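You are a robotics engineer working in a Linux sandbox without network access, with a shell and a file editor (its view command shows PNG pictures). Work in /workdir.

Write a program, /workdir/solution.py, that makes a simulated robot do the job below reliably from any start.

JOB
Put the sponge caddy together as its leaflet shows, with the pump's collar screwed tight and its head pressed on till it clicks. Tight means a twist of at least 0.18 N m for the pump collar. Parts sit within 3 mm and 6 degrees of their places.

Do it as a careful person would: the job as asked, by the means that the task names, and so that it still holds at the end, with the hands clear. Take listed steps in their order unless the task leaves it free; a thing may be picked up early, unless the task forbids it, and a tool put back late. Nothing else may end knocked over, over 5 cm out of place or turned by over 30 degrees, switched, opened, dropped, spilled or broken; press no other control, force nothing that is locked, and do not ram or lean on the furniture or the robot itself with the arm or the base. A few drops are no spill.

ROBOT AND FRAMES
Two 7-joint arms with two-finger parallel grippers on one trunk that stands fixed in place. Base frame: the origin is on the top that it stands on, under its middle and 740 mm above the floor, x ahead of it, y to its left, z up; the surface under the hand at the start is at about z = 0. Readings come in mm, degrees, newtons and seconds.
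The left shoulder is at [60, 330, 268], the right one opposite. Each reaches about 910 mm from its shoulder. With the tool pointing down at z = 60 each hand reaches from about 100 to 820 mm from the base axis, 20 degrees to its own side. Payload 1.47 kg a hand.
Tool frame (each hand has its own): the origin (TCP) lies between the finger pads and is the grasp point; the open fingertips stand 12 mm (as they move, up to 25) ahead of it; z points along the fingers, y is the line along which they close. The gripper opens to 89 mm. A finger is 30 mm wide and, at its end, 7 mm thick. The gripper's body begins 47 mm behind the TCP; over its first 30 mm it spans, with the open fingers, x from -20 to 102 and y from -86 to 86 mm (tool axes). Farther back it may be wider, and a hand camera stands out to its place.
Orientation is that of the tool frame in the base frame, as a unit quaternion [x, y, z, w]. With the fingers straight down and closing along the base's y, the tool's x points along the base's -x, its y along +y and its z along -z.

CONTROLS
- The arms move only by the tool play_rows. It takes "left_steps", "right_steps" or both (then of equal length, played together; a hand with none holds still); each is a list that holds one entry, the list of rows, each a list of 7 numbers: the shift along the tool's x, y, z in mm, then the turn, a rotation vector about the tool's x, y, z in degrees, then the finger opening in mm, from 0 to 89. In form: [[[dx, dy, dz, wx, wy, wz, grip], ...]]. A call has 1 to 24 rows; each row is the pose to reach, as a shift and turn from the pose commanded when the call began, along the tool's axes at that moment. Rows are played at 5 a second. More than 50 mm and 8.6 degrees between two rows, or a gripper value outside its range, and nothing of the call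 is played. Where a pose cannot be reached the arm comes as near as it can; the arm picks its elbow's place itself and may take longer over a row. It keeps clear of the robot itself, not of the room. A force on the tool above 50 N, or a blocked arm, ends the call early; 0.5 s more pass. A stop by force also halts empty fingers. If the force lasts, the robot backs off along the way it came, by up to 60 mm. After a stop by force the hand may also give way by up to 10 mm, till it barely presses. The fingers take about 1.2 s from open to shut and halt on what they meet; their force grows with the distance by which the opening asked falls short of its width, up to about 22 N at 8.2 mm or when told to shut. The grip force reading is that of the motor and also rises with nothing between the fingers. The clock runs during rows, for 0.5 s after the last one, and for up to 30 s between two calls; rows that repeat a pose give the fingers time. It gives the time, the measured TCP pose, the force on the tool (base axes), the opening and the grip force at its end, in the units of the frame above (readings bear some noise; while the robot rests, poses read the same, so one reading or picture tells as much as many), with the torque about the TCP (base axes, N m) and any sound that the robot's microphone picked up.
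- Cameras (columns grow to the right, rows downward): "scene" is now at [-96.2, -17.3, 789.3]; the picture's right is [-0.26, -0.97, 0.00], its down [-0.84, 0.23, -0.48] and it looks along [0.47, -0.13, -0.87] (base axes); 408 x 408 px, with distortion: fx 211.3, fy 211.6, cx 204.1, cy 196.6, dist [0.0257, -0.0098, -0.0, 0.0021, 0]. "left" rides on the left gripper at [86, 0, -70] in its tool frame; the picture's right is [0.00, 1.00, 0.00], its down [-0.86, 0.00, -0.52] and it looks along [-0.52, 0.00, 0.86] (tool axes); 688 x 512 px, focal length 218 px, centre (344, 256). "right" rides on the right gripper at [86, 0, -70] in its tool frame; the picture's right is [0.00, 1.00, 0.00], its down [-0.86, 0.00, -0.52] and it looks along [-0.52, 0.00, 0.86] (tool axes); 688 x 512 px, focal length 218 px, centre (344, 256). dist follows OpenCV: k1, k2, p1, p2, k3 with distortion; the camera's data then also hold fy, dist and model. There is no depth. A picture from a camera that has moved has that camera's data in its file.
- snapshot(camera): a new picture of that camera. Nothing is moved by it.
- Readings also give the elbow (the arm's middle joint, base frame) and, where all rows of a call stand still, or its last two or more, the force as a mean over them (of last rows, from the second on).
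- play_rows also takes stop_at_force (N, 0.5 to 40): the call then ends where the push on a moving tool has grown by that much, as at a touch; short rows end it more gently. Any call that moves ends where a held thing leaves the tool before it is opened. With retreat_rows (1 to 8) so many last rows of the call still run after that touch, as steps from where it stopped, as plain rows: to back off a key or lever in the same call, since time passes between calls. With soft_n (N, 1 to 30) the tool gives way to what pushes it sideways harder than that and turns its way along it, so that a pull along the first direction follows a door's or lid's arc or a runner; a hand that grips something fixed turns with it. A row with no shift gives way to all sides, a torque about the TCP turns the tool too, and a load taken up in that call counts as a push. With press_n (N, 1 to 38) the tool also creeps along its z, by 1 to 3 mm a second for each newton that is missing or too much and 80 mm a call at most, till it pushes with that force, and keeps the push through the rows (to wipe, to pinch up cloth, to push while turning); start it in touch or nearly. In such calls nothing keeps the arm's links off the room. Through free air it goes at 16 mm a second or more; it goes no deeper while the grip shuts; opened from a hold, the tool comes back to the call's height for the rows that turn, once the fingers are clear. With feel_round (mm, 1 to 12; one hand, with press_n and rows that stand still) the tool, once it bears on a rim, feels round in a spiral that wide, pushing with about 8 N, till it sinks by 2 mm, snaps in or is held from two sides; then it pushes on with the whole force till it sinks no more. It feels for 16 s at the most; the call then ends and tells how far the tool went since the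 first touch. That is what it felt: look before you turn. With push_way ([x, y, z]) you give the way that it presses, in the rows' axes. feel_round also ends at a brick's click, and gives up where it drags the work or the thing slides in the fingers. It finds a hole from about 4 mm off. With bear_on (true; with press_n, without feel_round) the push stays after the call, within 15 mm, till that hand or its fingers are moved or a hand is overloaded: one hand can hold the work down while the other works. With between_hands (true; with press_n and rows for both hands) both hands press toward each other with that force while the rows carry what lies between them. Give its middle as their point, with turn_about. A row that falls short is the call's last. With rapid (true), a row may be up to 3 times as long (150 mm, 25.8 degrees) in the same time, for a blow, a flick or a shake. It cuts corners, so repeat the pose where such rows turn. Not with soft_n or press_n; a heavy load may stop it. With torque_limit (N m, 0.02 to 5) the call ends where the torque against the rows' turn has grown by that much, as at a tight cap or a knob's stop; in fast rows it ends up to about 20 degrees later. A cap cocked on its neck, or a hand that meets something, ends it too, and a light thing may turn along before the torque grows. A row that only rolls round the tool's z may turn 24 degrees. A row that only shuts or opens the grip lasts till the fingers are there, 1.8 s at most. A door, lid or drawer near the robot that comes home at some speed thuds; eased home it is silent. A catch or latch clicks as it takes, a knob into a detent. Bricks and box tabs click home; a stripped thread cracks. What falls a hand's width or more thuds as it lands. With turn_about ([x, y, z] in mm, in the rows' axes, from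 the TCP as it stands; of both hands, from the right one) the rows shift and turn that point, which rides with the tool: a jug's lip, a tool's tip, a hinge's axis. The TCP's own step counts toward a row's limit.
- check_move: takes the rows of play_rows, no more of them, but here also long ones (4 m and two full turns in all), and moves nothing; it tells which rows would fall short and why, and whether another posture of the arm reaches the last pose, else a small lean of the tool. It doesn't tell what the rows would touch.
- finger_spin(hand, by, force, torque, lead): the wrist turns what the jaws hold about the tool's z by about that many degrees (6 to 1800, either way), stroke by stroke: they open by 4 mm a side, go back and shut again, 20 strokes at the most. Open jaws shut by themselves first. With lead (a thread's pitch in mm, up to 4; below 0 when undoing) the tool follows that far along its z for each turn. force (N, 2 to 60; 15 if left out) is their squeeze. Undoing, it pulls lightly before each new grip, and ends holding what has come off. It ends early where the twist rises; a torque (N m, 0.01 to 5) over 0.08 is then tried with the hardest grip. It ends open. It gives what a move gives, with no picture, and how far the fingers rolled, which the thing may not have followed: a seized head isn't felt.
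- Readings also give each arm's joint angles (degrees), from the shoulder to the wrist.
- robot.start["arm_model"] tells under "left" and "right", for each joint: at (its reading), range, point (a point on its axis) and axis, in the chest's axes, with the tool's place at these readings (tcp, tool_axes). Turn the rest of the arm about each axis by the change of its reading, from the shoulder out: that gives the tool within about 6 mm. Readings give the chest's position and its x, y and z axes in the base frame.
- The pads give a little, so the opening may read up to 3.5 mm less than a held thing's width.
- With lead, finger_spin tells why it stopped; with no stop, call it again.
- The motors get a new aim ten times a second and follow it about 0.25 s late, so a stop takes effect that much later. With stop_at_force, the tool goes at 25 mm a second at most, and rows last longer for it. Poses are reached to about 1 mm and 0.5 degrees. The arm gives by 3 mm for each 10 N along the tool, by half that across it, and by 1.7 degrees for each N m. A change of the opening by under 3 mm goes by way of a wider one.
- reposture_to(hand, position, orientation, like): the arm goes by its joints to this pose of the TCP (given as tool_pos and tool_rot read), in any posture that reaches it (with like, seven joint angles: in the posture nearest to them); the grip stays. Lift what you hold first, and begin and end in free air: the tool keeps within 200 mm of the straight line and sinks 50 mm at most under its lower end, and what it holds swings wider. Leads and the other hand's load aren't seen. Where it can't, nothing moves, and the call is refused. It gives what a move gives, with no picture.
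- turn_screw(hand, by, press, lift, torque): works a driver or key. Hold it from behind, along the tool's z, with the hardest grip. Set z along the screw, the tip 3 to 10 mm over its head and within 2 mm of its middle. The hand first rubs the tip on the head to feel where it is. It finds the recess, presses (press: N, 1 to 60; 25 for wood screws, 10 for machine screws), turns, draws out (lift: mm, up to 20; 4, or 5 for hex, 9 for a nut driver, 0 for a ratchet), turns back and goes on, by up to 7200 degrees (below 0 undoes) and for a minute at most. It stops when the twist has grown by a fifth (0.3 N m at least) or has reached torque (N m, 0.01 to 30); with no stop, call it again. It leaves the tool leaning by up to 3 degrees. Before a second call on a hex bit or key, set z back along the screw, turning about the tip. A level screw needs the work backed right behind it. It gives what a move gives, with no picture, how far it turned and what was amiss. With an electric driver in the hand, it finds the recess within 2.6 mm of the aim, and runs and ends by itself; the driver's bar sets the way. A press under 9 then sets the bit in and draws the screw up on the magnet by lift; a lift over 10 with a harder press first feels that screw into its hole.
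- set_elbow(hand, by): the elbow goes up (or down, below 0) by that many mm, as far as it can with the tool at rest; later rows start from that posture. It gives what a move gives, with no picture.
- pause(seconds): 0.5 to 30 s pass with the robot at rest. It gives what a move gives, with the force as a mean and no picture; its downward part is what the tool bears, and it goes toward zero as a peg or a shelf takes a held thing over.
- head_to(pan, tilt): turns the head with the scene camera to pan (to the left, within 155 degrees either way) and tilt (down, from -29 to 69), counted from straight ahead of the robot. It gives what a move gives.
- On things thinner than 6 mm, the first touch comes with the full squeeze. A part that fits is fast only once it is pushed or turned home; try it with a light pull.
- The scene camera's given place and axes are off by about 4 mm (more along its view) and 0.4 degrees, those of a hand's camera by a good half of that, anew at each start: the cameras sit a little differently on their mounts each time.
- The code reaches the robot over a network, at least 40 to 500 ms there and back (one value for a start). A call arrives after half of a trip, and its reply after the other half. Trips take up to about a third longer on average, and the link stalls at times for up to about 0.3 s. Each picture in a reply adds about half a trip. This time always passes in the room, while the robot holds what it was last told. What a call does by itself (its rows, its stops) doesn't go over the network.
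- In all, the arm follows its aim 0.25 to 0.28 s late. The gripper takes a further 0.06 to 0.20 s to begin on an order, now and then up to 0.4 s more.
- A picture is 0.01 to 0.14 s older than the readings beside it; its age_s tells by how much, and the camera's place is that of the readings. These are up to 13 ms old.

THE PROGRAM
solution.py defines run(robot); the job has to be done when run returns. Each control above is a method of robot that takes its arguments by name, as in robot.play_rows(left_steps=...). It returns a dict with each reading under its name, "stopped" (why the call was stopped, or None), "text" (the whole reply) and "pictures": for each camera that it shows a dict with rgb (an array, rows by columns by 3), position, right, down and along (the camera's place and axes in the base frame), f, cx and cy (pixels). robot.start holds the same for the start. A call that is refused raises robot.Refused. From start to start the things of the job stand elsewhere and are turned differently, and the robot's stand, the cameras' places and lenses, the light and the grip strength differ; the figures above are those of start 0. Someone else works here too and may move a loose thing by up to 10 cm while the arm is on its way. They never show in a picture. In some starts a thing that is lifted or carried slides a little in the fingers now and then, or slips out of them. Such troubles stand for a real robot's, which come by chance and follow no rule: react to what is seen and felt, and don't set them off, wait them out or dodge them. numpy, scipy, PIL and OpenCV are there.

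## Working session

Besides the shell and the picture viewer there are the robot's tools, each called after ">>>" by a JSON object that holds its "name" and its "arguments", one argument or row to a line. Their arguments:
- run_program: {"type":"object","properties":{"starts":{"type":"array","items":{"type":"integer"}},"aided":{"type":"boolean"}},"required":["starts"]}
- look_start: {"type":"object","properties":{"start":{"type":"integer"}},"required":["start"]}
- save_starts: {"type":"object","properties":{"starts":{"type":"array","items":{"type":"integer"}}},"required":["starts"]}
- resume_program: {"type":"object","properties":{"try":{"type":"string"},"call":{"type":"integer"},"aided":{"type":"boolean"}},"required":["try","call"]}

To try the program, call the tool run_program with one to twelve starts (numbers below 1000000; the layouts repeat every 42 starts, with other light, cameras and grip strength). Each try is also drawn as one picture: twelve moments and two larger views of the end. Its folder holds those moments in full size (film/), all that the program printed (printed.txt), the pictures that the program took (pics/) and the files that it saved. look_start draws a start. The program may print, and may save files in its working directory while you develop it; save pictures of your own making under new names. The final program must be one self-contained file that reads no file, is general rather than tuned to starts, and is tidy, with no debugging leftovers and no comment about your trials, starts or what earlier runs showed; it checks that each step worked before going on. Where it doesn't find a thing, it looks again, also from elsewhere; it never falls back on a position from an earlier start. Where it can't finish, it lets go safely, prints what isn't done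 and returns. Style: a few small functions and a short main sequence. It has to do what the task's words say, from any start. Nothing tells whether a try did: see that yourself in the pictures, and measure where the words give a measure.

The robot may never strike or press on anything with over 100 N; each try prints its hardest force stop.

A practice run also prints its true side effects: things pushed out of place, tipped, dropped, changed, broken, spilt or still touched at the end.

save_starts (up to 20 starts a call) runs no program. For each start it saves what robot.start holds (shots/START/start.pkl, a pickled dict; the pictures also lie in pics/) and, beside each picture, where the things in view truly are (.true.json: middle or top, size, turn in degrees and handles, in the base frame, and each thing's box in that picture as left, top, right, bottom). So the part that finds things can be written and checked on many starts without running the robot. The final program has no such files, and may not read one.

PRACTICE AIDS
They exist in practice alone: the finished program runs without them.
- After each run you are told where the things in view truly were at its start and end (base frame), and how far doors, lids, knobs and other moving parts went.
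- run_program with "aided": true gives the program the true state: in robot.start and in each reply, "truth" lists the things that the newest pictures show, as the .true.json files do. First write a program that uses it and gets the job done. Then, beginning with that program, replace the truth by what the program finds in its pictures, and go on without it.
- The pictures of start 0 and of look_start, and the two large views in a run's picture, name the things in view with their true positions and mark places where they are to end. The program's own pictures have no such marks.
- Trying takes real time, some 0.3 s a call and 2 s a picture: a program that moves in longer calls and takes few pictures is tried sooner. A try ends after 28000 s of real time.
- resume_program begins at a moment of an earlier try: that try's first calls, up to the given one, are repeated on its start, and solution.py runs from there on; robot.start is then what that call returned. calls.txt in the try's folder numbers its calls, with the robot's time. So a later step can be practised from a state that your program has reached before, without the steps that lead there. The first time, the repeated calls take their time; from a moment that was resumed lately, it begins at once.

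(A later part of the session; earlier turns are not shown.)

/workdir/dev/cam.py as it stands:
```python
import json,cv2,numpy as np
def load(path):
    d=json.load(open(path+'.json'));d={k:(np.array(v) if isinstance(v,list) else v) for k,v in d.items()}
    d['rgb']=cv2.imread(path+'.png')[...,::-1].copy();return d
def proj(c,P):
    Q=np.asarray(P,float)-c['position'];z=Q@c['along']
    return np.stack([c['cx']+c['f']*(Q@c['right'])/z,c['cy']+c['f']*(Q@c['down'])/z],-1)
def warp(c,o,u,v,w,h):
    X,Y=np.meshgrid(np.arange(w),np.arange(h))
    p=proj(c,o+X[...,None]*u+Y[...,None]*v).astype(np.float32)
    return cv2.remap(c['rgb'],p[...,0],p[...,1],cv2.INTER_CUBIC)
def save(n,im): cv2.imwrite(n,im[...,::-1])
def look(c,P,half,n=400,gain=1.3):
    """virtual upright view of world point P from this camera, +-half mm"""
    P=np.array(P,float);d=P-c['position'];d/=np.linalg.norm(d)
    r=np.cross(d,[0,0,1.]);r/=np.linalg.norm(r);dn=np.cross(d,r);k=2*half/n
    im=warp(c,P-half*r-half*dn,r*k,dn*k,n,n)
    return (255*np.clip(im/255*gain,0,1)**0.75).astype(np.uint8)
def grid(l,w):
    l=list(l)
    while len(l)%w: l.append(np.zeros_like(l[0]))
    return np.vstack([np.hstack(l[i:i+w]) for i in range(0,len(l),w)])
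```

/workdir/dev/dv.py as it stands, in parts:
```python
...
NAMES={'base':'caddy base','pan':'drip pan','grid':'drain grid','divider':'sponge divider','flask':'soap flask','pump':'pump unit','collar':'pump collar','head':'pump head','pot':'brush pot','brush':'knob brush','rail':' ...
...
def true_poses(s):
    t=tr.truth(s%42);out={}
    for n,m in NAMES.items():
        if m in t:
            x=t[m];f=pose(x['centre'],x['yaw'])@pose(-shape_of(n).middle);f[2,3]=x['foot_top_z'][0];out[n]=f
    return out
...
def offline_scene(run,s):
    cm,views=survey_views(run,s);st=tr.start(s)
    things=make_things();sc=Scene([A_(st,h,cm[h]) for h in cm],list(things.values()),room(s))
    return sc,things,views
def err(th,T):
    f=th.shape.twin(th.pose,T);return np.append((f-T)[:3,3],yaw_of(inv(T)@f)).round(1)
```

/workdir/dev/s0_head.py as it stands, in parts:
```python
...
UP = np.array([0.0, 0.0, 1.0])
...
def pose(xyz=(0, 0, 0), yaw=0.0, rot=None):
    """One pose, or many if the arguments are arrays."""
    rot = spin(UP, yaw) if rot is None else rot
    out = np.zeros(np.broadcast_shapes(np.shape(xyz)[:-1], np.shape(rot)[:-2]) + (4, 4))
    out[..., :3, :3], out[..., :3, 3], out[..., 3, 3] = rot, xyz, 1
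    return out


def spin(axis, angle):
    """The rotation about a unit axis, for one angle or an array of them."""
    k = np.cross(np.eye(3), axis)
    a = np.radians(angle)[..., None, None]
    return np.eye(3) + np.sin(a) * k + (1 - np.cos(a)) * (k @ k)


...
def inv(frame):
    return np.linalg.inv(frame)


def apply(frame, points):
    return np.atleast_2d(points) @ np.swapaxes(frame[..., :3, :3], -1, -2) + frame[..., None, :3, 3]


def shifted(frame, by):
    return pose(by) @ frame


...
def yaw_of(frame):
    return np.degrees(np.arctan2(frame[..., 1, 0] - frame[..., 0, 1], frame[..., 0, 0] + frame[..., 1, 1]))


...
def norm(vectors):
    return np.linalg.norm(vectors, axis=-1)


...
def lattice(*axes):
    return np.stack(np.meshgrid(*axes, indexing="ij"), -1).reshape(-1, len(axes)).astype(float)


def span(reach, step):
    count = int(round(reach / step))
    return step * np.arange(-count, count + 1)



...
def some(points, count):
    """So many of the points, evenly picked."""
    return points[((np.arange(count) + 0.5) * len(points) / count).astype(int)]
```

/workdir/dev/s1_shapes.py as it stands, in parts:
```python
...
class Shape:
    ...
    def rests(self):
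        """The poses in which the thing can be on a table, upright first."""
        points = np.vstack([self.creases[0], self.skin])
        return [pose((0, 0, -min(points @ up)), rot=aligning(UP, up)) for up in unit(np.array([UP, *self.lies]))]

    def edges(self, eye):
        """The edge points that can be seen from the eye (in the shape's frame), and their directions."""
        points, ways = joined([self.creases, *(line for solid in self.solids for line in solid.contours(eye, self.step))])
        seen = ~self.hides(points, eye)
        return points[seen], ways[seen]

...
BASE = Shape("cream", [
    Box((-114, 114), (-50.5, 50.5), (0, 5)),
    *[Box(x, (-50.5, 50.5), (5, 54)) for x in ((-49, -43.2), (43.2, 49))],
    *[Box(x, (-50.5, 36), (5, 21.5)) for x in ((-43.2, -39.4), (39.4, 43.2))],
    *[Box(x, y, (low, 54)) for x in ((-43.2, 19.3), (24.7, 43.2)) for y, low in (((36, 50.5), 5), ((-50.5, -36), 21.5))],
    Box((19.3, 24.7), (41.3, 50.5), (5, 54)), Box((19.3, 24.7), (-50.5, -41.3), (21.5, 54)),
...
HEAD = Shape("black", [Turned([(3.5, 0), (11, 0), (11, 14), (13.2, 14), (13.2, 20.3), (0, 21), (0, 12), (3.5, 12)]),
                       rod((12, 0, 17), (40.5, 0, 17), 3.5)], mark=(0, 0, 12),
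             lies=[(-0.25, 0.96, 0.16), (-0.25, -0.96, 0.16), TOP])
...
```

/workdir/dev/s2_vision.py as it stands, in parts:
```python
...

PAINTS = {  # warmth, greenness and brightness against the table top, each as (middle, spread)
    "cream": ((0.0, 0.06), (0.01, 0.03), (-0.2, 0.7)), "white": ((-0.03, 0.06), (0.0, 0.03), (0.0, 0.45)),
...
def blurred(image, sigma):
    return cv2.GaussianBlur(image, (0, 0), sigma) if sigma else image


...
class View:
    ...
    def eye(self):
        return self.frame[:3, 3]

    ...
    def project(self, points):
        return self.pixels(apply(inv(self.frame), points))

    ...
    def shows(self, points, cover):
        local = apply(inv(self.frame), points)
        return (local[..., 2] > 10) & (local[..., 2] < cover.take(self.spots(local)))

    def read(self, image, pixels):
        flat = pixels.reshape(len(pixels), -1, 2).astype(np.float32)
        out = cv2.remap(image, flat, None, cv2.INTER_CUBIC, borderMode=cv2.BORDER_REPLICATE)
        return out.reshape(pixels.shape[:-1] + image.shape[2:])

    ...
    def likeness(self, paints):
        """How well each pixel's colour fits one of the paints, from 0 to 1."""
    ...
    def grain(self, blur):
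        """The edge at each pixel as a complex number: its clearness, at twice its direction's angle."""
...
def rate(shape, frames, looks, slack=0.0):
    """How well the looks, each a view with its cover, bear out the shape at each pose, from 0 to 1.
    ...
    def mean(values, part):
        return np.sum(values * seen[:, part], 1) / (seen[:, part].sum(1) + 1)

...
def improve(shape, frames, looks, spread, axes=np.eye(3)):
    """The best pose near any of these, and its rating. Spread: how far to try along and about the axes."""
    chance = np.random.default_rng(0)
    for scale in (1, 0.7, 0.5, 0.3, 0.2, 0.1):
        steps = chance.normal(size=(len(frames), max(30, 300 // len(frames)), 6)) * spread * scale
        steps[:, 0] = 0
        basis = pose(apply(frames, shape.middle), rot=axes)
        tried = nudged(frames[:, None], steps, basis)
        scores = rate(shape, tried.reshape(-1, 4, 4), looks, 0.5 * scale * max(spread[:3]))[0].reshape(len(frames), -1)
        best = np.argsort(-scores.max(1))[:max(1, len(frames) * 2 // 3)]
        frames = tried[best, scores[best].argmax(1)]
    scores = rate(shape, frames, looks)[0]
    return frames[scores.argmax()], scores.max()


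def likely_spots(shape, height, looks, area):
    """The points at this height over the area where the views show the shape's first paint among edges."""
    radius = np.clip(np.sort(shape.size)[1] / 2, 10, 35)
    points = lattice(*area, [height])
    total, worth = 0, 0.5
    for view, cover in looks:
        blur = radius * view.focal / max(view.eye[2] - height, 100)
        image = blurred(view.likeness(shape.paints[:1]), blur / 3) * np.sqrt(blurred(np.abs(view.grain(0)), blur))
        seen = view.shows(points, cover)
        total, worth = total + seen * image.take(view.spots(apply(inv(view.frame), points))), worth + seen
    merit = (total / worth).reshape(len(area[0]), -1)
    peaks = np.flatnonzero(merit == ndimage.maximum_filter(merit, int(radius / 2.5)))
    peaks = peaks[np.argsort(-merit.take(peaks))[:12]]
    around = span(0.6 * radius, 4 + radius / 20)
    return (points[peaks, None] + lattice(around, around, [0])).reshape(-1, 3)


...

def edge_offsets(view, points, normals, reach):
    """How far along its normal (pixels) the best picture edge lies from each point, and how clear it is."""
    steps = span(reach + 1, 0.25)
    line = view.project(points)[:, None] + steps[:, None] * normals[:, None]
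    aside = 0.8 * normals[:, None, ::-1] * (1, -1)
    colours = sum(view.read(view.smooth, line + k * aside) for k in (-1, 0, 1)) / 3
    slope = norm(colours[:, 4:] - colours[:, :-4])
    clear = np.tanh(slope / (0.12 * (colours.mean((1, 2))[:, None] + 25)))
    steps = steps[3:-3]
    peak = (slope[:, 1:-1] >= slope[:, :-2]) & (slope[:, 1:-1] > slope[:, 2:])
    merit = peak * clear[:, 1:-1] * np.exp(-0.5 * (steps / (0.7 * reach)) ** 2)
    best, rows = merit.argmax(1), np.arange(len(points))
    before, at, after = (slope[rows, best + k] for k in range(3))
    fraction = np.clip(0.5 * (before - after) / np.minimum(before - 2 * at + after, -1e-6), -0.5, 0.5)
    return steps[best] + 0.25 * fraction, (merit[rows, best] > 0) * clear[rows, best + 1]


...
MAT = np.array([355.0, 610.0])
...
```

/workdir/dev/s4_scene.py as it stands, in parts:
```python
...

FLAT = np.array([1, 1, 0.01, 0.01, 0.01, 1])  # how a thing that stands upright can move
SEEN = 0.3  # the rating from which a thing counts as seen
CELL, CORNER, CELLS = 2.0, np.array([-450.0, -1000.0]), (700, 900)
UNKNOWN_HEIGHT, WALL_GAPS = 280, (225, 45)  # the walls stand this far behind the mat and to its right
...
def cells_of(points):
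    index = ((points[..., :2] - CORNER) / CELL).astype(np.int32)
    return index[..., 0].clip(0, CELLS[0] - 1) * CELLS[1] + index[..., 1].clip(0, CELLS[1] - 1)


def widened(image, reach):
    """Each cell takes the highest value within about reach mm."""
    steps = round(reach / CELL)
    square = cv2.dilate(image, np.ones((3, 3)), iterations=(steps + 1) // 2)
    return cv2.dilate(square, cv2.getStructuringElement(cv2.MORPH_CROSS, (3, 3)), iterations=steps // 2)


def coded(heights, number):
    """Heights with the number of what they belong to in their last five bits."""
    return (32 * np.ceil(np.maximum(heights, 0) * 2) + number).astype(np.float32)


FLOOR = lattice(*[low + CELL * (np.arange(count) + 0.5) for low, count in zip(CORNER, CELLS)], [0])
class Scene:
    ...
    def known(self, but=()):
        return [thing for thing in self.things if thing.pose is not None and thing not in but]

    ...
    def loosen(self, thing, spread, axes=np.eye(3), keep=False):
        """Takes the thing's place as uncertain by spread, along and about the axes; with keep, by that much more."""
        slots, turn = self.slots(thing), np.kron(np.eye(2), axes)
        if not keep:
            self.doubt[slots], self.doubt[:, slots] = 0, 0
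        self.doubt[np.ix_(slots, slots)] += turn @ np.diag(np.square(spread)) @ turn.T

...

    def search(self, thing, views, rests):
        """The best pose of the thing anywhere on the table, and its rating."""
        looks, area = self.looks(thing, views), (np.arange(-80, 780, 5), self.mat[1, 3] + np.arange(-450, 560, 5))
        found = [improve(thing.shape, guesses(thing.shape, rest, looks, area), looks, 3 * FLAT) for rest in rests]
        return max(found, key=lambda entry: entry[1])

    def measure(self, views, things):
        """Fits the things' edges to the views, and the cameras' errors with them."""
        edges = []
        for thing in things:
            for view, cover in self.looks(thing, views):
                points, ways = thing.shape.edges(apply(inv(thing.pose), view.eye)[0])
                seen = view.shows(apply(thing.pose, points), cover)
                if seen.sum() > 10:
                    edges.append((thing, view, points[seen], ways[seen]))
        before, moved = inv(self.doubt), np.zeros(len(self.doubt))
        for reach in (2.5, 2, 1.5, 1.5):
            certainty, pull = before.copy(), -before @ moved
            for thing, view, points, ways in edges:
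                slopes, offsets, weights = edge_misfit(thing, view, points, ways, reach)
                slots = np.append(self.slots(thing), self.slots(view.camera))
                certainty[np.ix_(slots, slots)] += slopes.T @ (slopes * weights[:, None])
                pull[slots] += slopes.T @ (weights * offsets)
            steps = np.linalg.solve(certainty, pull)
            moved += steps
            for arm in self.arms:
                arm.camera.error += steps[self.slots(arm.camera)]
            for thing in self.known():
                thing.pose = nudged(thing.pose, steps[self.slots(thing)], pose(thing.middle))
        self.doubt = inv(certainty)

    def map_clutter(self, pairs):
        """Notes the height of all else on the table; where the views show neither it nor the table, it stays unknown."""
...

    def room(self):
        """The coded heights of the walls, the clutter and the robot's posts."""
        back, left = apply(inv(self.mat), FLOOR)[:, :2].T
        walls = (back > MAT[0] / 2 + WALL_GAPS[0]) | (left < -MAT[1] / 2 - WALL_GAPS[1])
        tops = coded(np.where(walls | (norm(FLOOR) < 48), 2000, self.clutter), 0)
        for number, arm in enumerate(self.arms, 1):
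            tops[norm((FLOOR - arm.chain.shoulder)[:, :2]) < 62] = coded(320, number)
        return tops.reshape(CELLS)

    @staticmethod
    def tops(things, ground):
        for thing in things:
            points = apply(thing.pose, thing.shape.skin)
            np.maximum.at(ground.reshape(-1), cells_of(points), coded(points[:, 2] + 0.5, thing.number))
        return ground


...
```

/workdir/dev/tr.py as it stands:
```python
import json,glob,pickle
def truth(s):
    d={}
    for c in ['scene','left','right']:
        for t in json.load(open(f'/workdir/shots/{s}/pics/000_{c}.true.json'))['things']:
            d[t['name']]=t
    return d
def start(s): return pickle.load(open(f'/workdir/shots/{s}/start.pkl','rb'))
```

View /workdir/dev/a.png

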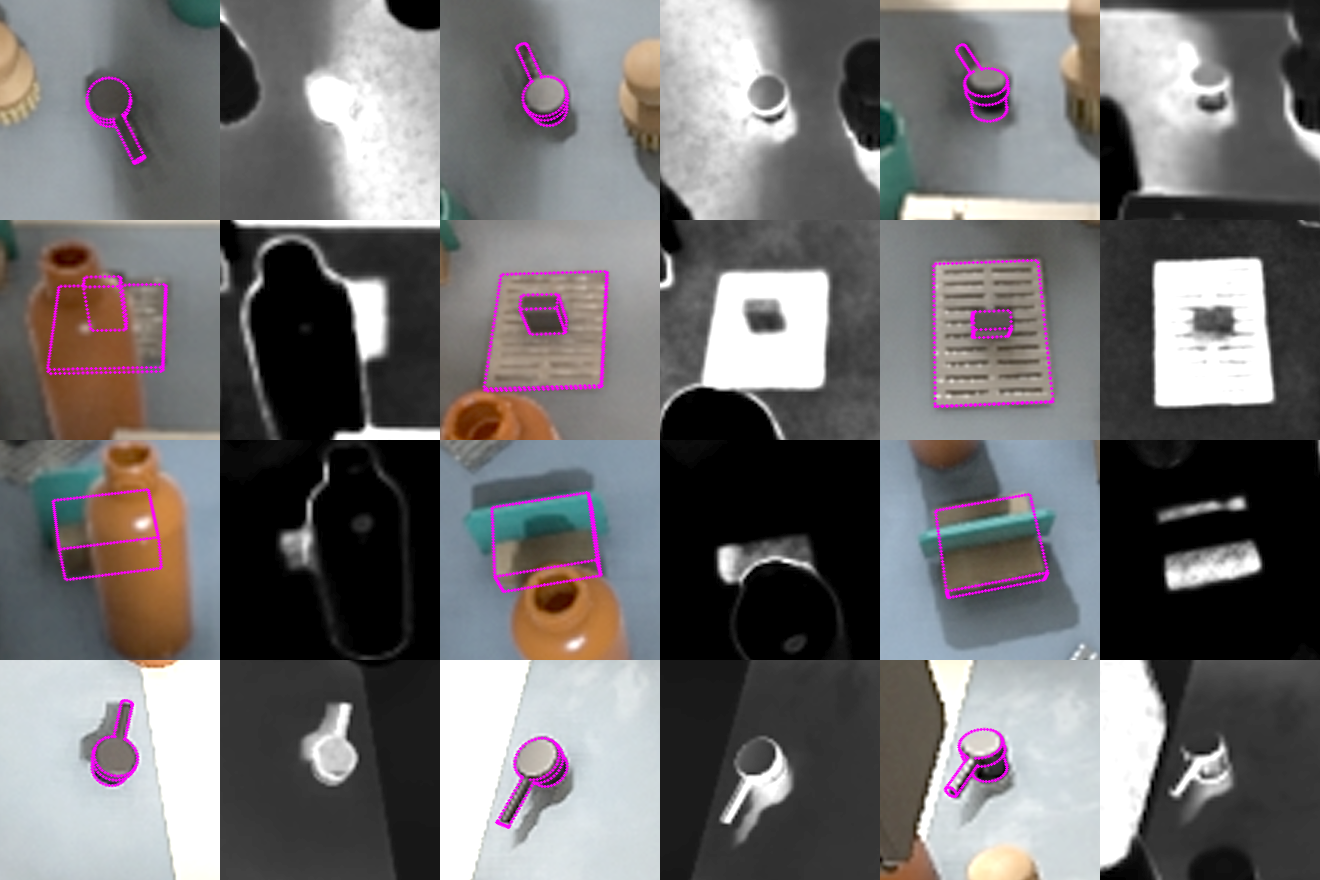

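```bash
cd /workdir/dev; python3 - <<'E'
s=open('s2_vision.py').read()
old=s[s.index('def likely_spots'):s.index('def edge_offsets')]
new='''def support(shape, frame, looks):
    """How well the looks bear out all the edges that they should show of the shape at this pose, from 0 to 1."""
    total, count = 0, 20
    for view, cover in looks:
        points, ways = visible_edges(shape, frame, view, cover)
        points, ahead = view.project(apply(frame, points)), view.project(apply(frame, points + ways))
        along, (columns, rows) = (ahead - points) @ (1, 1j), (points + 0.5).astype(int).T
        total += np.sum(view.grain(0)[rows, columns] * along.conj() / (along + 1e-6)).real
        count += len(points)
    return total / count


def visible_edges(shape, frame, view, cover):
    points, ways = shape.edges(apply(inv(frame), view.eye)[0])
    seen = view.shows(apply(frame, points), cover)
    return points[seen], ways[seen]


def likely_spots(shape, height, looks, area, free):
    """The free points at this height over the area where the views show the shape's first paint among edges."""
    radius = np.clip(np.sort(shape.size)[1] / 2, 10, 35)
    points = lattice(*area, [height])
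    total, worth = 0, 0.5
    for view, cover in looks:
        blur = radius * view.focal / max(view.eye[2] - height, 100)
        image = (0.1 + blurred(view.likeness(shape.paints[:1]), blur / 3)) * blurred(np.abs(view.grain(0)), blur / 1.5)
        seen = view.shows(points, cover)
        total, worth = total + seen * np.sqrt(image.take(view.spots(apply(inv(view.frame), points)))), worth + seen
    merit = (free(points) * total / worth).reshape(len(area[0]), -1)
    peaks = np.flatnonzero(merit == ndimage.maximum_filter(merit, int(radius / 2.5)))
    peaks = peaks[np.argsort(-merit.take(peaks))[:round(200 / np.sqrt(shape.size.max()))]]
    around = span(0.6 * radius, 3 + radius / 12)
    return (points[peaks, None] + lattice(around, around, [0])).reshape(-1, 3)


def guesses(shape, rest, looks, area, free):
    """The most promising poses in which the shape lies on the table like this, on ground that is free."""
    mark = apply(rest, shape.mark)[0]
    period = shape.period if abs(rest[2, 2]) > 0.99 else 360
    yaws = np.arange(0, period or 1, np.clip(1500 / shape.size.max(), 7.5, 20))
    spots = likely_spots(shape, mark[2], looks, area, free)
    frames = (pose(spots[:, None], yaws) @ shifted(rest, -mark)).reshape(-1, 4, 4)
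    frames = frames[free(apply(frames, some(shape.filling, 30))).mean(1) > 0.9]
    frames = frames[np.argsort(-rate(shape, frames, looks, 3)[0])[:600]]
    return frames[np.sort(np.unique(np.round(frames[:, :2] / (0.4, 0.4, 0.4, 15)), axis=0, return_index=True)[1])[:24]]


'''
s=s.replace(old,new)
open('s2_vision.py','w').write(s)
s=open('s4_scene.py').read()
old=s[s.index('    def search('):s.index('    def measure(')]
new='''    def search(self, thing, views, rests):
        """The best pose of the thing anywhere on the table, and its rating."""
        looks, area = self.looks(thing, views), (np.arange(-80, 780, 5), self.mat[1, 3] + np.arange(-450, 560, 5))
        taken = cv2.erode(widened(self.tops(self.known([thing]), self.walls()), 10), np.ones((7, 7))).ravel() > 0
        starts = [guesses(thing.shape, rest, looks, area, lambda points: ~taken[cells_of(points)]) for rest in rests]
        found = [improve(thing.shape, frames, looks, 3 * FLAT) for frames in starts if len(frames)]
        return max(found, key=lambda entry: entry[1], default=(None, 0))

'''
s=s.replace(old,new)
s=s.replace('''                points, ways = thing.shape.edges(apply(inv(thing.pose), view.eye)[0])
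                seen = view.shows(apply(thing.pose, points), cover)
                if seen.sum() > 10:
                    edges.append((thing, view, points[seen], ways[seen]))
''','''                points, ways = visible_edges(thing.shape, thing.pose, view, cover)
                if len(points) > 10:
                    edges.append((thing, view, points, ways))
''')
old=s[s.index('    def room(self):'):s.index('    @staticmethod\n    def tops')]
new='''    def walls(self):
        """The coded heights of the walls and the robot's posts."""
        back, left = apply(inv(self.mat), FLOOR)[:, :2].T
        walls = (back > MAT[0] / 2 + WALL_GAPS[0]) | (left < -MAT[1] / 2 - WALL_GAPS[1]) | (norm(FLOOR) < 48)
        tops = coded(2000 * walls, 0)
        for number, arm in enumerate(self.arms, 1):
            tops[norm((FLOOR - arm.chain.shoulder)[:, :2]) < 62] = coded(320, number)
        return tops.reshape(CELLS)

    def room(self):
        """The same with the clutter."""
        return np.maximum(self.walls(), coded(self.clutter, 0).reshape(CELLS))

'''
s=s.replace(old,new)
open('s4_scene.py','w').write(s)
E
cat > t9.py <<'E'
from dv import *
ORDER=['flask','pot','rail block','pump stand','base','divider','brush','pan','grid','collar','head']
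H={'divider':('divider block',-5),'rail block':('rail',4),'pump stand':('pump',10)}
for s in map(int,sys.argv[1:]):
    sc,things,views=offline_scene(18,s);TP=true_poses(s);t0=time.time();out=[]
    for n in ORDER:
        th=things[n];t=time.time()
        f,score=sc.search(th,views,[pose((0,0,5))] if n=='divider' else th.shape.rests[:1]);th.pose=f
        sc.loosen(th,4*FLAT);fam=[th]
        if n in H: o=things[H[n][0]];o.pose=shifted(f,H[n][1]*UP);sc.loosen(o,4*FLAT);fam.append(o)
        sc.measure(views,fam)
        looks=sc.looks(th,views);ex=''
        if n=='base':
            a,b=[support(BASE,th.pose@pose(yaw=y),looks) for y in (0,180)];ex=f'flip {a:.2f} {b:.2f}'
            if b>a: th.pose=th.pose@pose(yaw=180)
        T=TP.get(n,f)
        print(s,f'{n:11s}',err(th,T),f'{score:.2f} {rate(th.shape,th.pose[None],looks)[0][0]:.2f} sup {support(th.shape,th.pose,looks):.2f}',round(time.time()-t,1),ex,*[err(o,TP.get(o.name,o.pose)) for o in fam[1:]])
    print([a.camera.error for a in sc.arms])
E
python3 t9.py 13 0 2
```

```text
13 flask       [0.7 0.3 0.  0. ] 0.63 0.63 sup 0.70 1.2 
13 pot         [-0.3  0.5 -0.  -0. ] 0.65 0.65 sup 0.78 0.8 
13 rail block  [-0.2 -0.2 -0.   0.1] 0.78 0.79 sup 0.80 1.7  [ 0.5  0.3 -0.  -0. ]
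13 pump stand  [ 0.6  0.4 -0.  -0. ] 0.56 0.58 sup 0.57 0.8  [ 0.4  0.6  0.  -0. ]
13 base        [ 0.6 -0.  -0.1  0.4] 0.55 0.57 sup 0.58 5.0 flip 0.58 0.50
13 divider     [-0.4  0.3  0.   0.8] 0.56 0.67 sup 0.68 1.1  [-0.6  0.2  0.   0.8]
13 brush       [-0.  -0.1 -0.  -0. ] 0.60 0.58 sup 0.50 0.8 
13 pan         [ 1.5 -0.3  0.  -0.5] 0.57 0.55 sup 0.64 2.0 
13 grid        [-0.4  1.1  0.  -0.3] 0.52 0.51 sup 0.54 1.7 
13 collar      [ 0.5  0.4 -0.   0. ] 0.75 0.74 sup 0.77 0.8 
13 head        [ 0.2 -0.1 -0.1  0.1] 0.62 0.61 sup 0.64 1.5 
[array([0., 0., 0., 0., 0., 0.]), array([-0.66,  0.86, -3.2 ,  0.17, -0.08, -0.11])]
0 flask       [ 0.9  0.2 -0.   0. ] 0.64 0.66 sup 0.64 1.2 
0 pot         [ 0.2  0.3  0.1 -0. ] 0.59 0.59 sup 0.66 0.7 
0 rail block  [1.6 0.1 0.  0. ] 0.73 0.75 sup 0.74 2.3  [ 1.7 -0.2  0.  -0.1]
0 pump stand  [-0.  -0.2  0.  -0. ] 0.62 0.63 sup 0.65 0.8  [-0.  -0.3  0.   0. ]
0 base        [0.5 0.6 0.  0.4] 0.59 0.61 sup 0.62 3.2 flip 0.54 0.62
0 divider     [ 1.5  0.1  0.  -0.5] 0.58 0.65 sup 0.66 1.2  [ 1.3  0.3  0.  -0.1]
0 brush       [-0.   0.2 -0.   0. ] 0.62 0.60 sup 0.52 0.9 
0 pan         [-4.3 -6.4 -0.   9.9] 0.35 0.35 sup 0.30 1.8 
0 grid        [ 0.4  0.3  0.  -0.4] 0.57 0.56 sup 0.62 2.1 
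0 collar      [-0.2  1.3  0.  -0. ] 0.60 0.59 sup 0.65 1.0 
0 head        [ 176.6  -78.1   -0.1 -141. ] 0.34 0.31 sup 0.17 1.3 
[array([-0.79,  1.46,  0.2 ,  0.11,  0.23, -0.17]), array([-3.17, -0.16,  1.99,  0.11,  0.58,  0.01])]
2 flask       [-0.4  0.3 -0.   0. ] 0.66 0.68 sup 0.75 1.1 
2 pot         [-0.6 -0.7  0.   0. ] 0.68 0.68 sup 0.78 0.8 
2 rail block  [ 0.1  0.2 -0.  -0.1] 0.54 0.54 sup 0.49 1.6  [-0.2 71.1 -0.1  0.2]
2 pump stand  [-1.8 -0.5 -0.   0. ] 0.62 0.66 sup 0.61 0.6  [-1.8 -0.4 -0.  -0. ]
2 base        [ -1.2 -13.9  -0.   -0.1] 0.40 0.40 sup 0.30 3.1 flip 0.30 0.28
2 divider     [-1.2  0.7  0.   0.5] 0.60 0.68 sup 0.65 1.2  [-1.2  0.7  0.   0.4]
2 brush       [-1.2  0.1  0.   0. ] 0.63 0.62 sup 0.56 1.0 
2 pan         [-0.7 -0.1 -0.   0.2] 0.64 0.64 sup 0.70 2.1 
2 grid        [-0.5  1.  -0.1 -0.3] 0.63 0.61 sup 0.60 1.8 
2 collar      [-0.2 -0.4 -0.  -0. ] 0.59 0.57 sup 0.65 0.7 
2 head        [-0.4  0.   0.   1.4] 0.51 0.49 sup 0.58 0.9 
[array([0., 0., 0., 0., 0., 0.]), array([ 1.27, -1.06, -0.67, -0.08, -0.11, -0.15])]
```

```bash
cd /workdir/dev; python3 - <<'E'
s=open('s2_vision.py').read()
s=s.replace("[:round(200 / np.sqrt(shape.size.max()))]]","[:round(3000 / shape.size.max())]]")
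s=s.replace("frames = frames[np.argsort(-rate(shape, frames, looks, 3)[0])[:600]]","frames = frames[np.argsort(-rate(shape, frames, looks, 2 + shape.size.max() / 60)[0])[:600]]")
s=s.replace('''def support(''','''def polish(shape, frame, looks):
    """The best pose on the table within a good part of the shape's size from this one, and its rating."""
    level = spin(UP, yaw_of(frame))
    reach = np.abs(level.T @ frame[:3, :3]) @ shape.size / 5
    for scale in (1, 0.5, 0.2):
        frame, score = improve(shape, frame[None], looks, scale * FLAT * (*reach, 0, 0, 8), level)
    return frame, score


def support(''')
s=s.replace("0.5 * scale * max(spread[:3]))[0]","0.5 * scale * min(*spread[:2], 6))[0]")
s=s.replace('''PAINTS = {''','''FLAT = np.array([1, 1, 0.01, 0.01, 0.01, 1])  # how a thing that stands on the table can move
PAINTS = {''')
open('s2_vision.py','w').write(s)
s=open('s4_scene.py').read()
s=s.replace("FLAT = np.array([1, 1, 0.01, 0.01, 0.01, 1])  # how a thing that stands upright can move\n","")
s=s.replace('''        return max(found, key=lambda entry: entry[1], default=(None, 0))
''','''        return polish(thing.shape, max(found, key=lambda entry: entry[1])[0], looks) if found else (None, 0)
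''')
open('s4_scene.py','w').write(s)
E
python3 t9.py 0 2 5 27 37 | awk '{print}' | cut -c1-110
```

```text
0 flask       [ 0.   0.9  0.1 -0. ] 0.66 0.66 sup 0.61 2.0 
0 pot         [ 0.3  0.8  0.  -0. ] 0.59 0.58 sup 0.65 1.6 
0 rail block  [1.3 0.4 0.1 0. ] 0.71 0.74 sup 0.73 2.5  [1.4 0.1 0.1 0. ]
0 pump stand  [-0.2 -0.4 -0.1 -0. ] 0.62 0.64 sup 0.65 1.3  [-0.2 -0.8 -0.1 -0. ]
0 base        [ 0.2  1.  -0.1  0.3] 0.59 0.60 sup 0.61 4.0 flip 0.53 0.61
0 divider     [ 1.3  0.3  0.  -0.5] 0.58 0.65 sup 0.65 1.7  [ 1.3  0.5  0.  -0.1]
0 brush       [-0.1  0.2 -0.  -0. ] 0.62 0.60 sup 0.52 1.2 
0 pan         [ 2.5 -0.4 -0.1 -2.2] 0.54 0.53 sup 0.59 3.2 
0 grid        [ 0.3  0.6 -0.  -0.4] 0.57 0.56 sup 0.62 2.8 
0 collar      [-0.2  1.5 -0.1  0. ] 0.60 0.59 sup 0.64 1.1 
0 head        [ 43.3 263.3   0.1  55.8] 0.35 0.34 sup 0.35 1.5 
[array([-1.07,  0.84,  0.27,  0.07,  0.25, -0.16]), array([-2.71,  0.08,  2.22,  0.12,  0.51, -0.02])]
2 flask       [-0.4  0.  -0.1 -0. ] 0.67 0.67 sup 0.74 1.6 
2 pot         [-0.6 -0.6 -0.1  0. ] 0.70 0.69 sup 0.77 1.0 
2 rail block  [ 0.3  0.2 -0.  -0. ] 0.80 0.82 sup 0.81 1.9  [-1.1 -0.2 -0.1 -0.1]
2 pump stand  [-1.3 -1.  -0.1 -0. ] 0.68 0.71 sup 0.67 0.9  [-0.9 -0.8 -0.1 -0. ]
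2 base        [-1.1  0.2 -0.1  0.1] 0.67 0.67 sup 0.70 3.0 flip 0.70 0.59
2 divider     [-0.9  0.7  0.   0.5] 0.61 0.68 sup 0.65 1.7  [-0.9  0.8 -0.   0.5]
2 brush       [-1.4  0.   0.1 -0. ] 0.65 0.63 sup 0.55 1.2 
2 pan         [-0.9 -0.4  0.   0.1] 0.64 0.63 sup 0.69 3.4 
2 grid        [-0.5  0.9 -0.  -0.3] 0.63 0.62 sup 0.60 2.2 
2 collar      [-0.2 -0.1  0.   0. ] 0.60 0.58 sup 0.65 1.0 
2 head        [-0.5  0.  -0.   1.3] 0.52 0.50 sup 0.59 2.2 
[array([0., 0., 0., 0., 0., 0.]), array([ 1.05, -1.01, -1.04, -0.08, -0.07, -0.16])]
5 flask       [-0.3 -0.  -0.1  0. ] 0.63 0.64 sup 0.71 1.5 
5 pot         [-1.6 -1.6  0.1 -0. ] 0.65 0.63 sup 0.67 0.9 
5 rail block  [-0.9  1.6 -0.1  0.1] 0.72 0.75 sup 0.72 2.2  [ 0.1  1.4 -0.1 -0. ]
5 pump stand  [-1.   1.9 -0.1 -0. ] 0.56 0.58 sup 0.51 0.9  [-1.2  1.9 -0.1 -0. ]
5 base        [-1.2  1.4 -0.1 -0.6] 0.64 0.63 sup 0.61 3.6 flip 0.61 0.52
5 divider     [-0.3 -0.2 -0.1  0.8] 0.54 0.63 sup 0.59 1.6  [-1.2  0.3 -0.1  1.1]
5 brush       [-0.1  1.7  0.  -0. ] 0.52 0.51 sup 0.41 1.1 
5 pan         [-0.3  0.1 -0.  -0.1] 0.57 0.56 sup 0.53 3.4 
5 grid        [ 0.2  0.7 -0.   0.1] 0.56 0.55 sup 0.51 2.5 
5 collar      [-0.1  1.  -0.   0. ] 0.62 0.61 sup 0.68 1.1 
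5 head        [0.1 1.6 0.  0.8] 0.52 0.51 sup 0.58 1.7 
[array([0., 0., 0., 0., 0., 0.]), array([ 1.08, -0.13, -0.22, -0.17, -0.27, -0.18])]
27 flask       [ 0.7 -0.1  0.1 -0. ] 0.65 0.64 sup 0.65 1.7 
27 pot         [-0.3  0.8  0.1  0. ] 0.70 0.70 sup 0.81 1.4 
27 rail block  [ 0.9  0.2  0.1 -0.2] 0.75 0.77 sup 0.75 2.1  [ 0.5  0.   0.1 -0.1]
27 pump stand  [ 1.3 -1.1 -0.   0. ] 0.61 0.63 sup 0.58 0.9  [ 1.2 -0.8 -0.  -0. ]
27 base        [-0.3 -0.2 -0.   0.4] 0.67 0.66 sup 0.69 4.1 flip 0.69 0.58
27 divider     [-0.   0.   0.   0.3] 0.64 0.71 sup 0.70 1.7  [0.  0.  0.  0.4]
27 brush       [-0.3 -0.1 -0.1  0. ] 0.59 0.58 sup 0.49 1.1 
27 pan         [-0.1 -0.2 -0.  -0.4] 0.62 0.59 sup 0.68 3.1 
27 grid        [ 0.2  0.2  0.  -0.3] 0.58 0.56 sup 0.57 2.3 
27 collar      [ 0.1 -0.1  0.1 -0. ] 0.59 0.57 sup 0.69 1.1 
27 head        [ 0.7  0.1 -0.1  0.1] 0.62 0.61 sup 0.67 2.1 
[array([0., 0., 0., 0., 0., 0.]), array([ 1.91, -1.44,  3.03, -0.18, -0.2 , -0.01])]
37 flask       [ 2.2 -2.5 -0.1 -0. ] 0.65 0.65 sup 0.68 1.5 
37 pot         [-2.1  0.9 -0.1 -0. ] 0.60 0.60 sup 0.67 1.2 
37 rail block  [ 0.  -2.2  0.   0.3] 0.68 0.70 sup 0.68 2.3  [ 0.6 -1.7  0.   0.3]
37 pump stand  [-0.4 -2.9  0.1 -0. ] 0.58 0.60 sup 0.52 1.3  [-0.4 -2.3  0.1  0. ]
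37 base        [-0.4 -1.1 -0.1 -0.6] 0.59 0.62 sup 0.57 2.2 flip 0.50 0.57
37 divider     [ 3.6 -0.9 -0.   3.1] 0.53 0.60 sup 0.53 1.5  [ 2.6 -1.7 -0.   2. ]
37 brush       [-0.6  1.1 -0.   0. ] 0.58 0.58 sup 0.51 1.5 
37 pan         [ 1.  -2.1 -0.1  0.9] 0.56 0.55 sup 0.50 2.2 
37 grid        [ 0.  -1.1 -0.1  0.3] 0.58 0.55 sup 0.52 1.8 
37 collar      [ 1.3 -0.  -0.   0. ] 0.54 0.52 sup 0.64 0.9 
37 head        [-0.3  3.2 -0.  -1. ] 0.47 0.45 sup 0.50 1.6 
[array([-0.46, -1.77, -2.04, -0.37,  0.04, -0.15]), array([ 0.01, -0.75, -3.81, -0.06,  0.06, -0.13])]
```

```bash
cd /workdir/dev; cat > t10.py <<'E'
from dv import *
s=0
sc,things,views=offline_scene(18,s);TP=true_poses(s)
for n,th in things.items(): th.pose=TP[n];sc.loosen(th,2*FLAT)
sc.measure(views,list(things.values()))
th=things['head'];looks=sc.looks(th,views)
print(err(th,TP['head']),rate(HEAD,th.pose[None],looks),support(HEAD,th.pose,looks),[rate(HEAD,th.pose[None],[l])[0].round(2)[0] for l in looks],rate(HEAD,th.pose[None],looks,3))
area=(np.arange(-80, 780, 5), sc.mat[1, 3] + np.arange(-450, 560, 5))
taken = cv2.erode(widened(sc.tops(sc.known([th]), sc.walls()), 10), np.ones((7, 7))).ravel() > 0
free=lambda points: ~taken[cells_of(points)]
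sp=likely_spots(HEAD,12,looks,area,free);d=norm(sp[:,:2]-th.pose[:2,3]);print(len(sp),d.min(),d.argmin()/len(sp))
g=guesses(HEAD,HEAD.rests[0],looks,area,free);print(np.c_[g[:,:2,3],yaw_of(g),rate(HEAD,g,looks,3)[0]][:10],th.pose[:2,3])
E
python3 t10.py
```

```text
[ 0.6 -0.1 -0.   0.6] (array([0.41]), array([6.])) 0.4561687722702905 [np.float64(0.46), np.float64(0.48), np.float64(0.32), np.float64(0.36), np.float64(0.0), np.float64(0.0), np.float64(0.35), np.float64(0.35)] (array([0.42]), array([6.]))
1400 20.899266830754495 0.03214285714285714
[[ 285.    325.9   160.      0.33]
 [ 289.1   330.    180.      0.32]
 [ 220.9    90.    -80.      0.31]
 [ 289.1   334.1  -160.      0.31]
 [ 289.1   338.2  -160.      0.31]
 [ 289.1   338.2   180.      0.3 ]
 [ 285.    321.8   160.      0.29]
 [ 293.2   325.9   160.      0.29]
 [ 289.1   338.2   160.      0.29]
 [ 293.2   330.    180.      0.29]] [241.79  62.75]
```

```bash
cd /workdir/dev; python3 - <<'E'
s=open('s2_vision.py').read()
s=s.replace("image = (0.1 + blurred(view.likeness(shape.paints[:1]), blur / 3)) * blurred(np.abs(view.grain(0)), blur / 1.5)","image = (0.3 + blurred(view.likeness(shape.paints[:1]), blur / 3)) * blurred(np.abs(view.grain(0)), blur / 1.5)")
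s=s.replace("around = span(0.6 * radius, 3 + radius / 12)","around = span(10 + 0.4 * radius, 3.2 + radius / 12)")
s=s.replace("np.clip(np.sort(shape.size)[1] / 2, 10, 35)","np.clip(np.sort(shape.size)[1] / 2, 15, 35)")
s=s.replace("[:round(3000 / shape.size.max())]]","[:round(2000 / shape.size.max())]]")
open('s2_vision.py','w').write(s)
E
cat > t10.py <<'E'
from dv import *
for s in (0,2,5,13,27,37):
    sc,things,views=offline_scene(18,s);TP=true_poses(s)
    for n,th in things.items(): th.pose=TP.get(n)
    out=[]
    for n in ('pot','brush','pan','grid','collar','head'):
        th=things[n];looks=sc.looks(th,views)
        area=(np.arange(-80, 780, 5), sc.mat[1, 3] + np.arange(-450, 560, 5))
        taken = cv2.erode(widened(sc.tops(sc.known([th]), sc.walls()), 10), np.ones((7, 7))).ravel() > 0
        free=lambda points: ~taken[cells_of(points)]
        m=apply(th.pose,th.shape.mark)[0]
        sp=likely_spots(th.shape,m[2],looks,area,free);d=norm(sp-m);k=round(2000/th.shape.size.max());pk=sp.reshape(-1,len(sp)//k,3).mean(1);dd=norm(pk-m);out.append(f'{n} {dd.min():.0f}@{dd.argmin()}')
    print(s,out)
E
python3 t10.py; python3 - <<'E'
import sys; sys.path.insert(0,'/workdir/dev')
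from dv import *
ims=[]
for s in (0,13,37):
    sc,things,views=offline_scene(18,s);TP=true_poses(s)
    for n,th in things.items(): th.pose=TP.get(n);sc.loosen(th,2*FLAT)
    sc.measure(views,sc.known());t=time.time()
    sc.map_clutter(list(zip(views[::2],views[1::2]))+list(zip(views[1::2],views[::2]))[:0]);print(time.time()-t)
    H=sc.tops(sc.known(),sc.room())//64
    im=cv2.applyColorMap((np.sqrt(np.clip(H,0,300)/300)*255).astype(np.uint8),cv2.COLORMAP_JET)[...,::-1]
    ims.append(im[150:650,100:800][::-1,::-1].copy())
save('/workdir/dev/a.png',mosaic(ims,2))
E
```

```text
0 ['pot 17@0', 'brush 4@0', 'pan 43@0', 'grid 25@0', 'collar 14@1', 'head 25@1']
2 ['pot 15@0', 'brush 6@0', 'pan 22@0', 'grid 16@3', 'collar 17@1', 'head 13@3']
5 ['pot 11@0', 'brush 7@1', 'pan 29@0', 'grid 22@3', 'collar 13@1', 'head 11@2']
13 ['pot 17@0', 'brush 4@0', 'pan 33@2', 'grid 23@3', 'collar 9@0', 'head 2@1']
27 ['pot 13@0', 'brush 8@1', 'pan 38@2', 'grid 23@2', 'collar 14@1', 'head 8@1']
37 ['pot 13@0', 'brush 6@0', 'pan 37@0', 'grid 21@1', 'collar 17@4', 'head 10@8']
1.3746986389160156
1.3340206146240234
1.2386727333068848
```

View /workdir/dev/a.png

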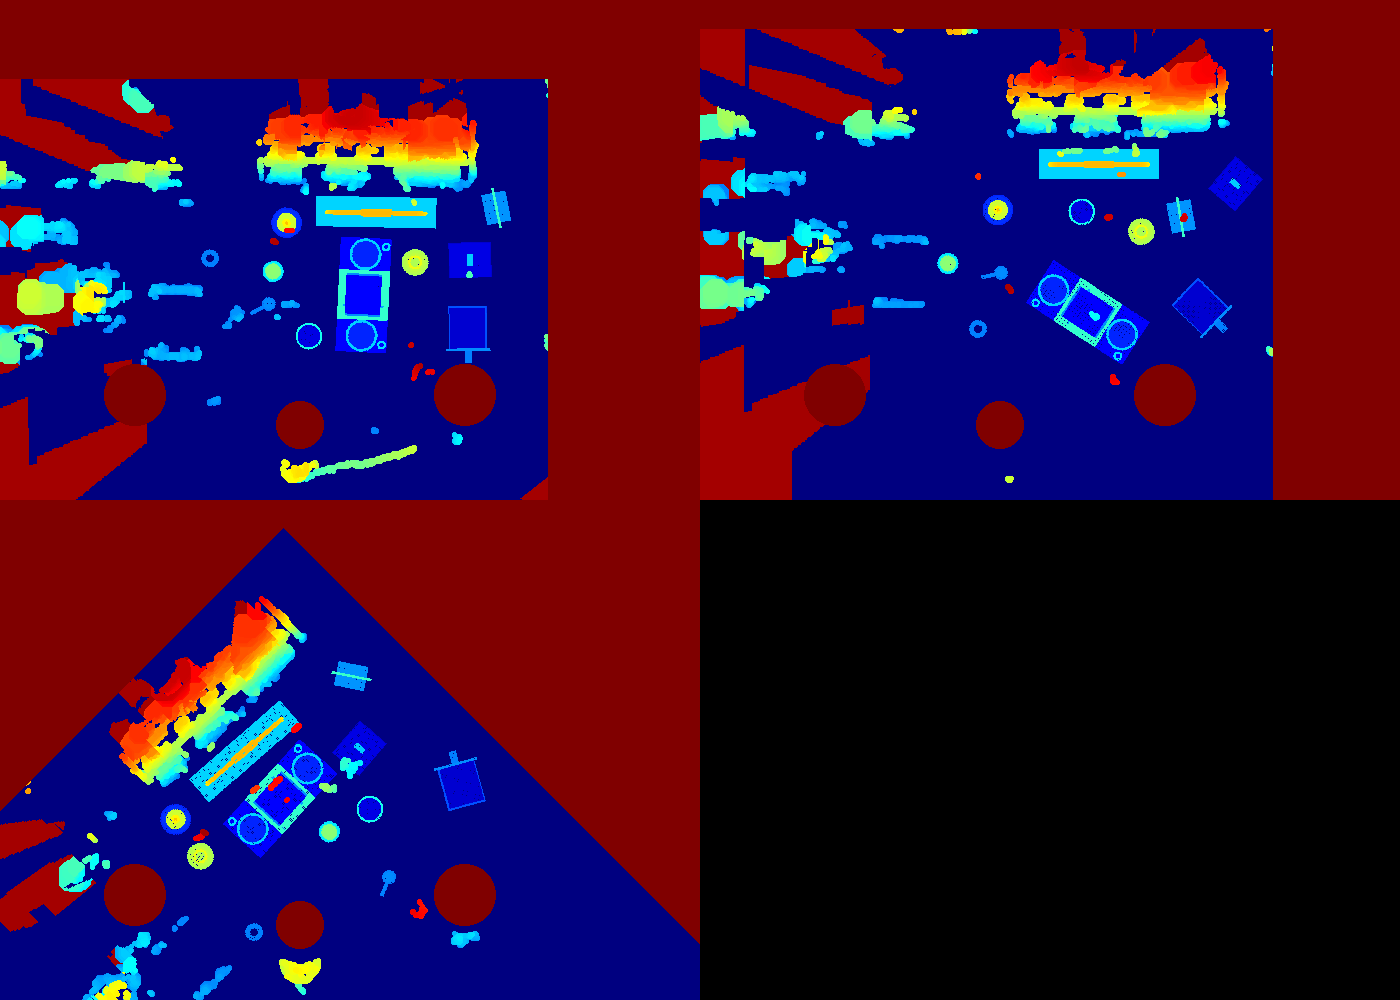

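```bash
cd /workdir/dev; cat > t10.py <<'E'
from dv import *
im=np.full((620,900,3),255,np.uint8)
def px(p): return (int(600-p[1]/1.6),int(300-p[0]/1.6))
def rect(c,sz,yaw,col): 
    P=apply(pose(c,yaw),[(a*sz[0]/2,b*sz[1]/2,0) for a,b in((1,1),(1,-1),(-1,-1),(-1,1))]);cv2.polylines(im,[np.array([px(p) for p in P])],True,col,1)
rect((0,0,0),MAT,0,(0,0,255));names={}
for s in range(42):
    M=inv(room(s))
    for c in ('scene','left','right'):
        for t in json.load(open(f'/workdir/shots/{s}/pics/000_{c}.true.json'))['things']:
            p=apply(M,t['centre'])[0];n=t['name'];mine=n in NAMES.values()
            names.setdefault(n+('2' if n=='leaflet' and p[1]>300 else ''),[]).append([*p[:2],t['foot_top_z'][1],t['yaw']+yaw_of(M)])
            if mine: cv2.circle(im,px(p),2,(0,150,0),-1)
            else: rect(p,t['size'],t['yaw']+yaw_of(M),(255,0,0) if n=='leaflet' else (200,120,0))
    for p in ((0,0,0),(60,330,0),(60,-330,0)): cv2.circle(im,px(apply(M,p)[0]),5,(0,0,0),1)
for n,v in names.items(): v=np.array(v);print(f'{n:20s}',len(v),v.min(0).round(),v.max(0).round())
save('a.png',im)
E
python3 t10.py
```

```text
caddy base           126 [-191. -163.   54. -178.] [ 34.  66.  54. 180.]
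drip pan             120 [-274. -286.   21. -174.] [-15.  -3.  21. 179.]
drain grid           126 [-276. -289.   32. -178.] [140.   1.  32. 170.]
sponge divider       126 [   8. -267.   55. -120.] [ 194. -151.   55.  -56.]
soap flask           126 [-335. -133.  112. -172.] [218. 358. 112. 177.]
pump unit            126 [  11.  137.  142. -126.] [195. 276. 142. -67.]
brush pot            126 [-278.  -74.   48. -198.] [162. 374.  48. 174.]
knob brush           126 [-306.  -88.   80. -171.] [211. 321.  80. 176.]
rail bow             126 [  95.  -32.  146. -101.] [145.  26. 146. -78.]
pump collar          126 [-258. -129.   19. -177.] [278. 368.  19. 179.]
pump head            126 [-292. -109.   21. -178.] [134. 332.  21. 167.]
slotted block        114 [   8. -252.   22. -120.] [ 194. -151.   22.  -56.]
turned pump stand    126 [  11.  137.  100. -126.] [195. 276. 100. -67.]
leaflet              108 [286. -69. 265. -91.] [299.  62. 265. -88.]
long drilled block   114 [  96.  -32.   34. -101.] [146.  25.  34. -78.]
scrap tray           108 [-85. 395.  22.   0.] [-85. 395.  22.   0.]
leaflet2             18 [274. 580. 265. -90.] [274. 580. 265. -90.]
tap handle           12 [ 95. 643.  34. -90.] [ 95. 643.  34. -90.]
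new tap cartridge    6 [-132.  675.   84.  -90.] [-132.  675.   84.  -90.]
```

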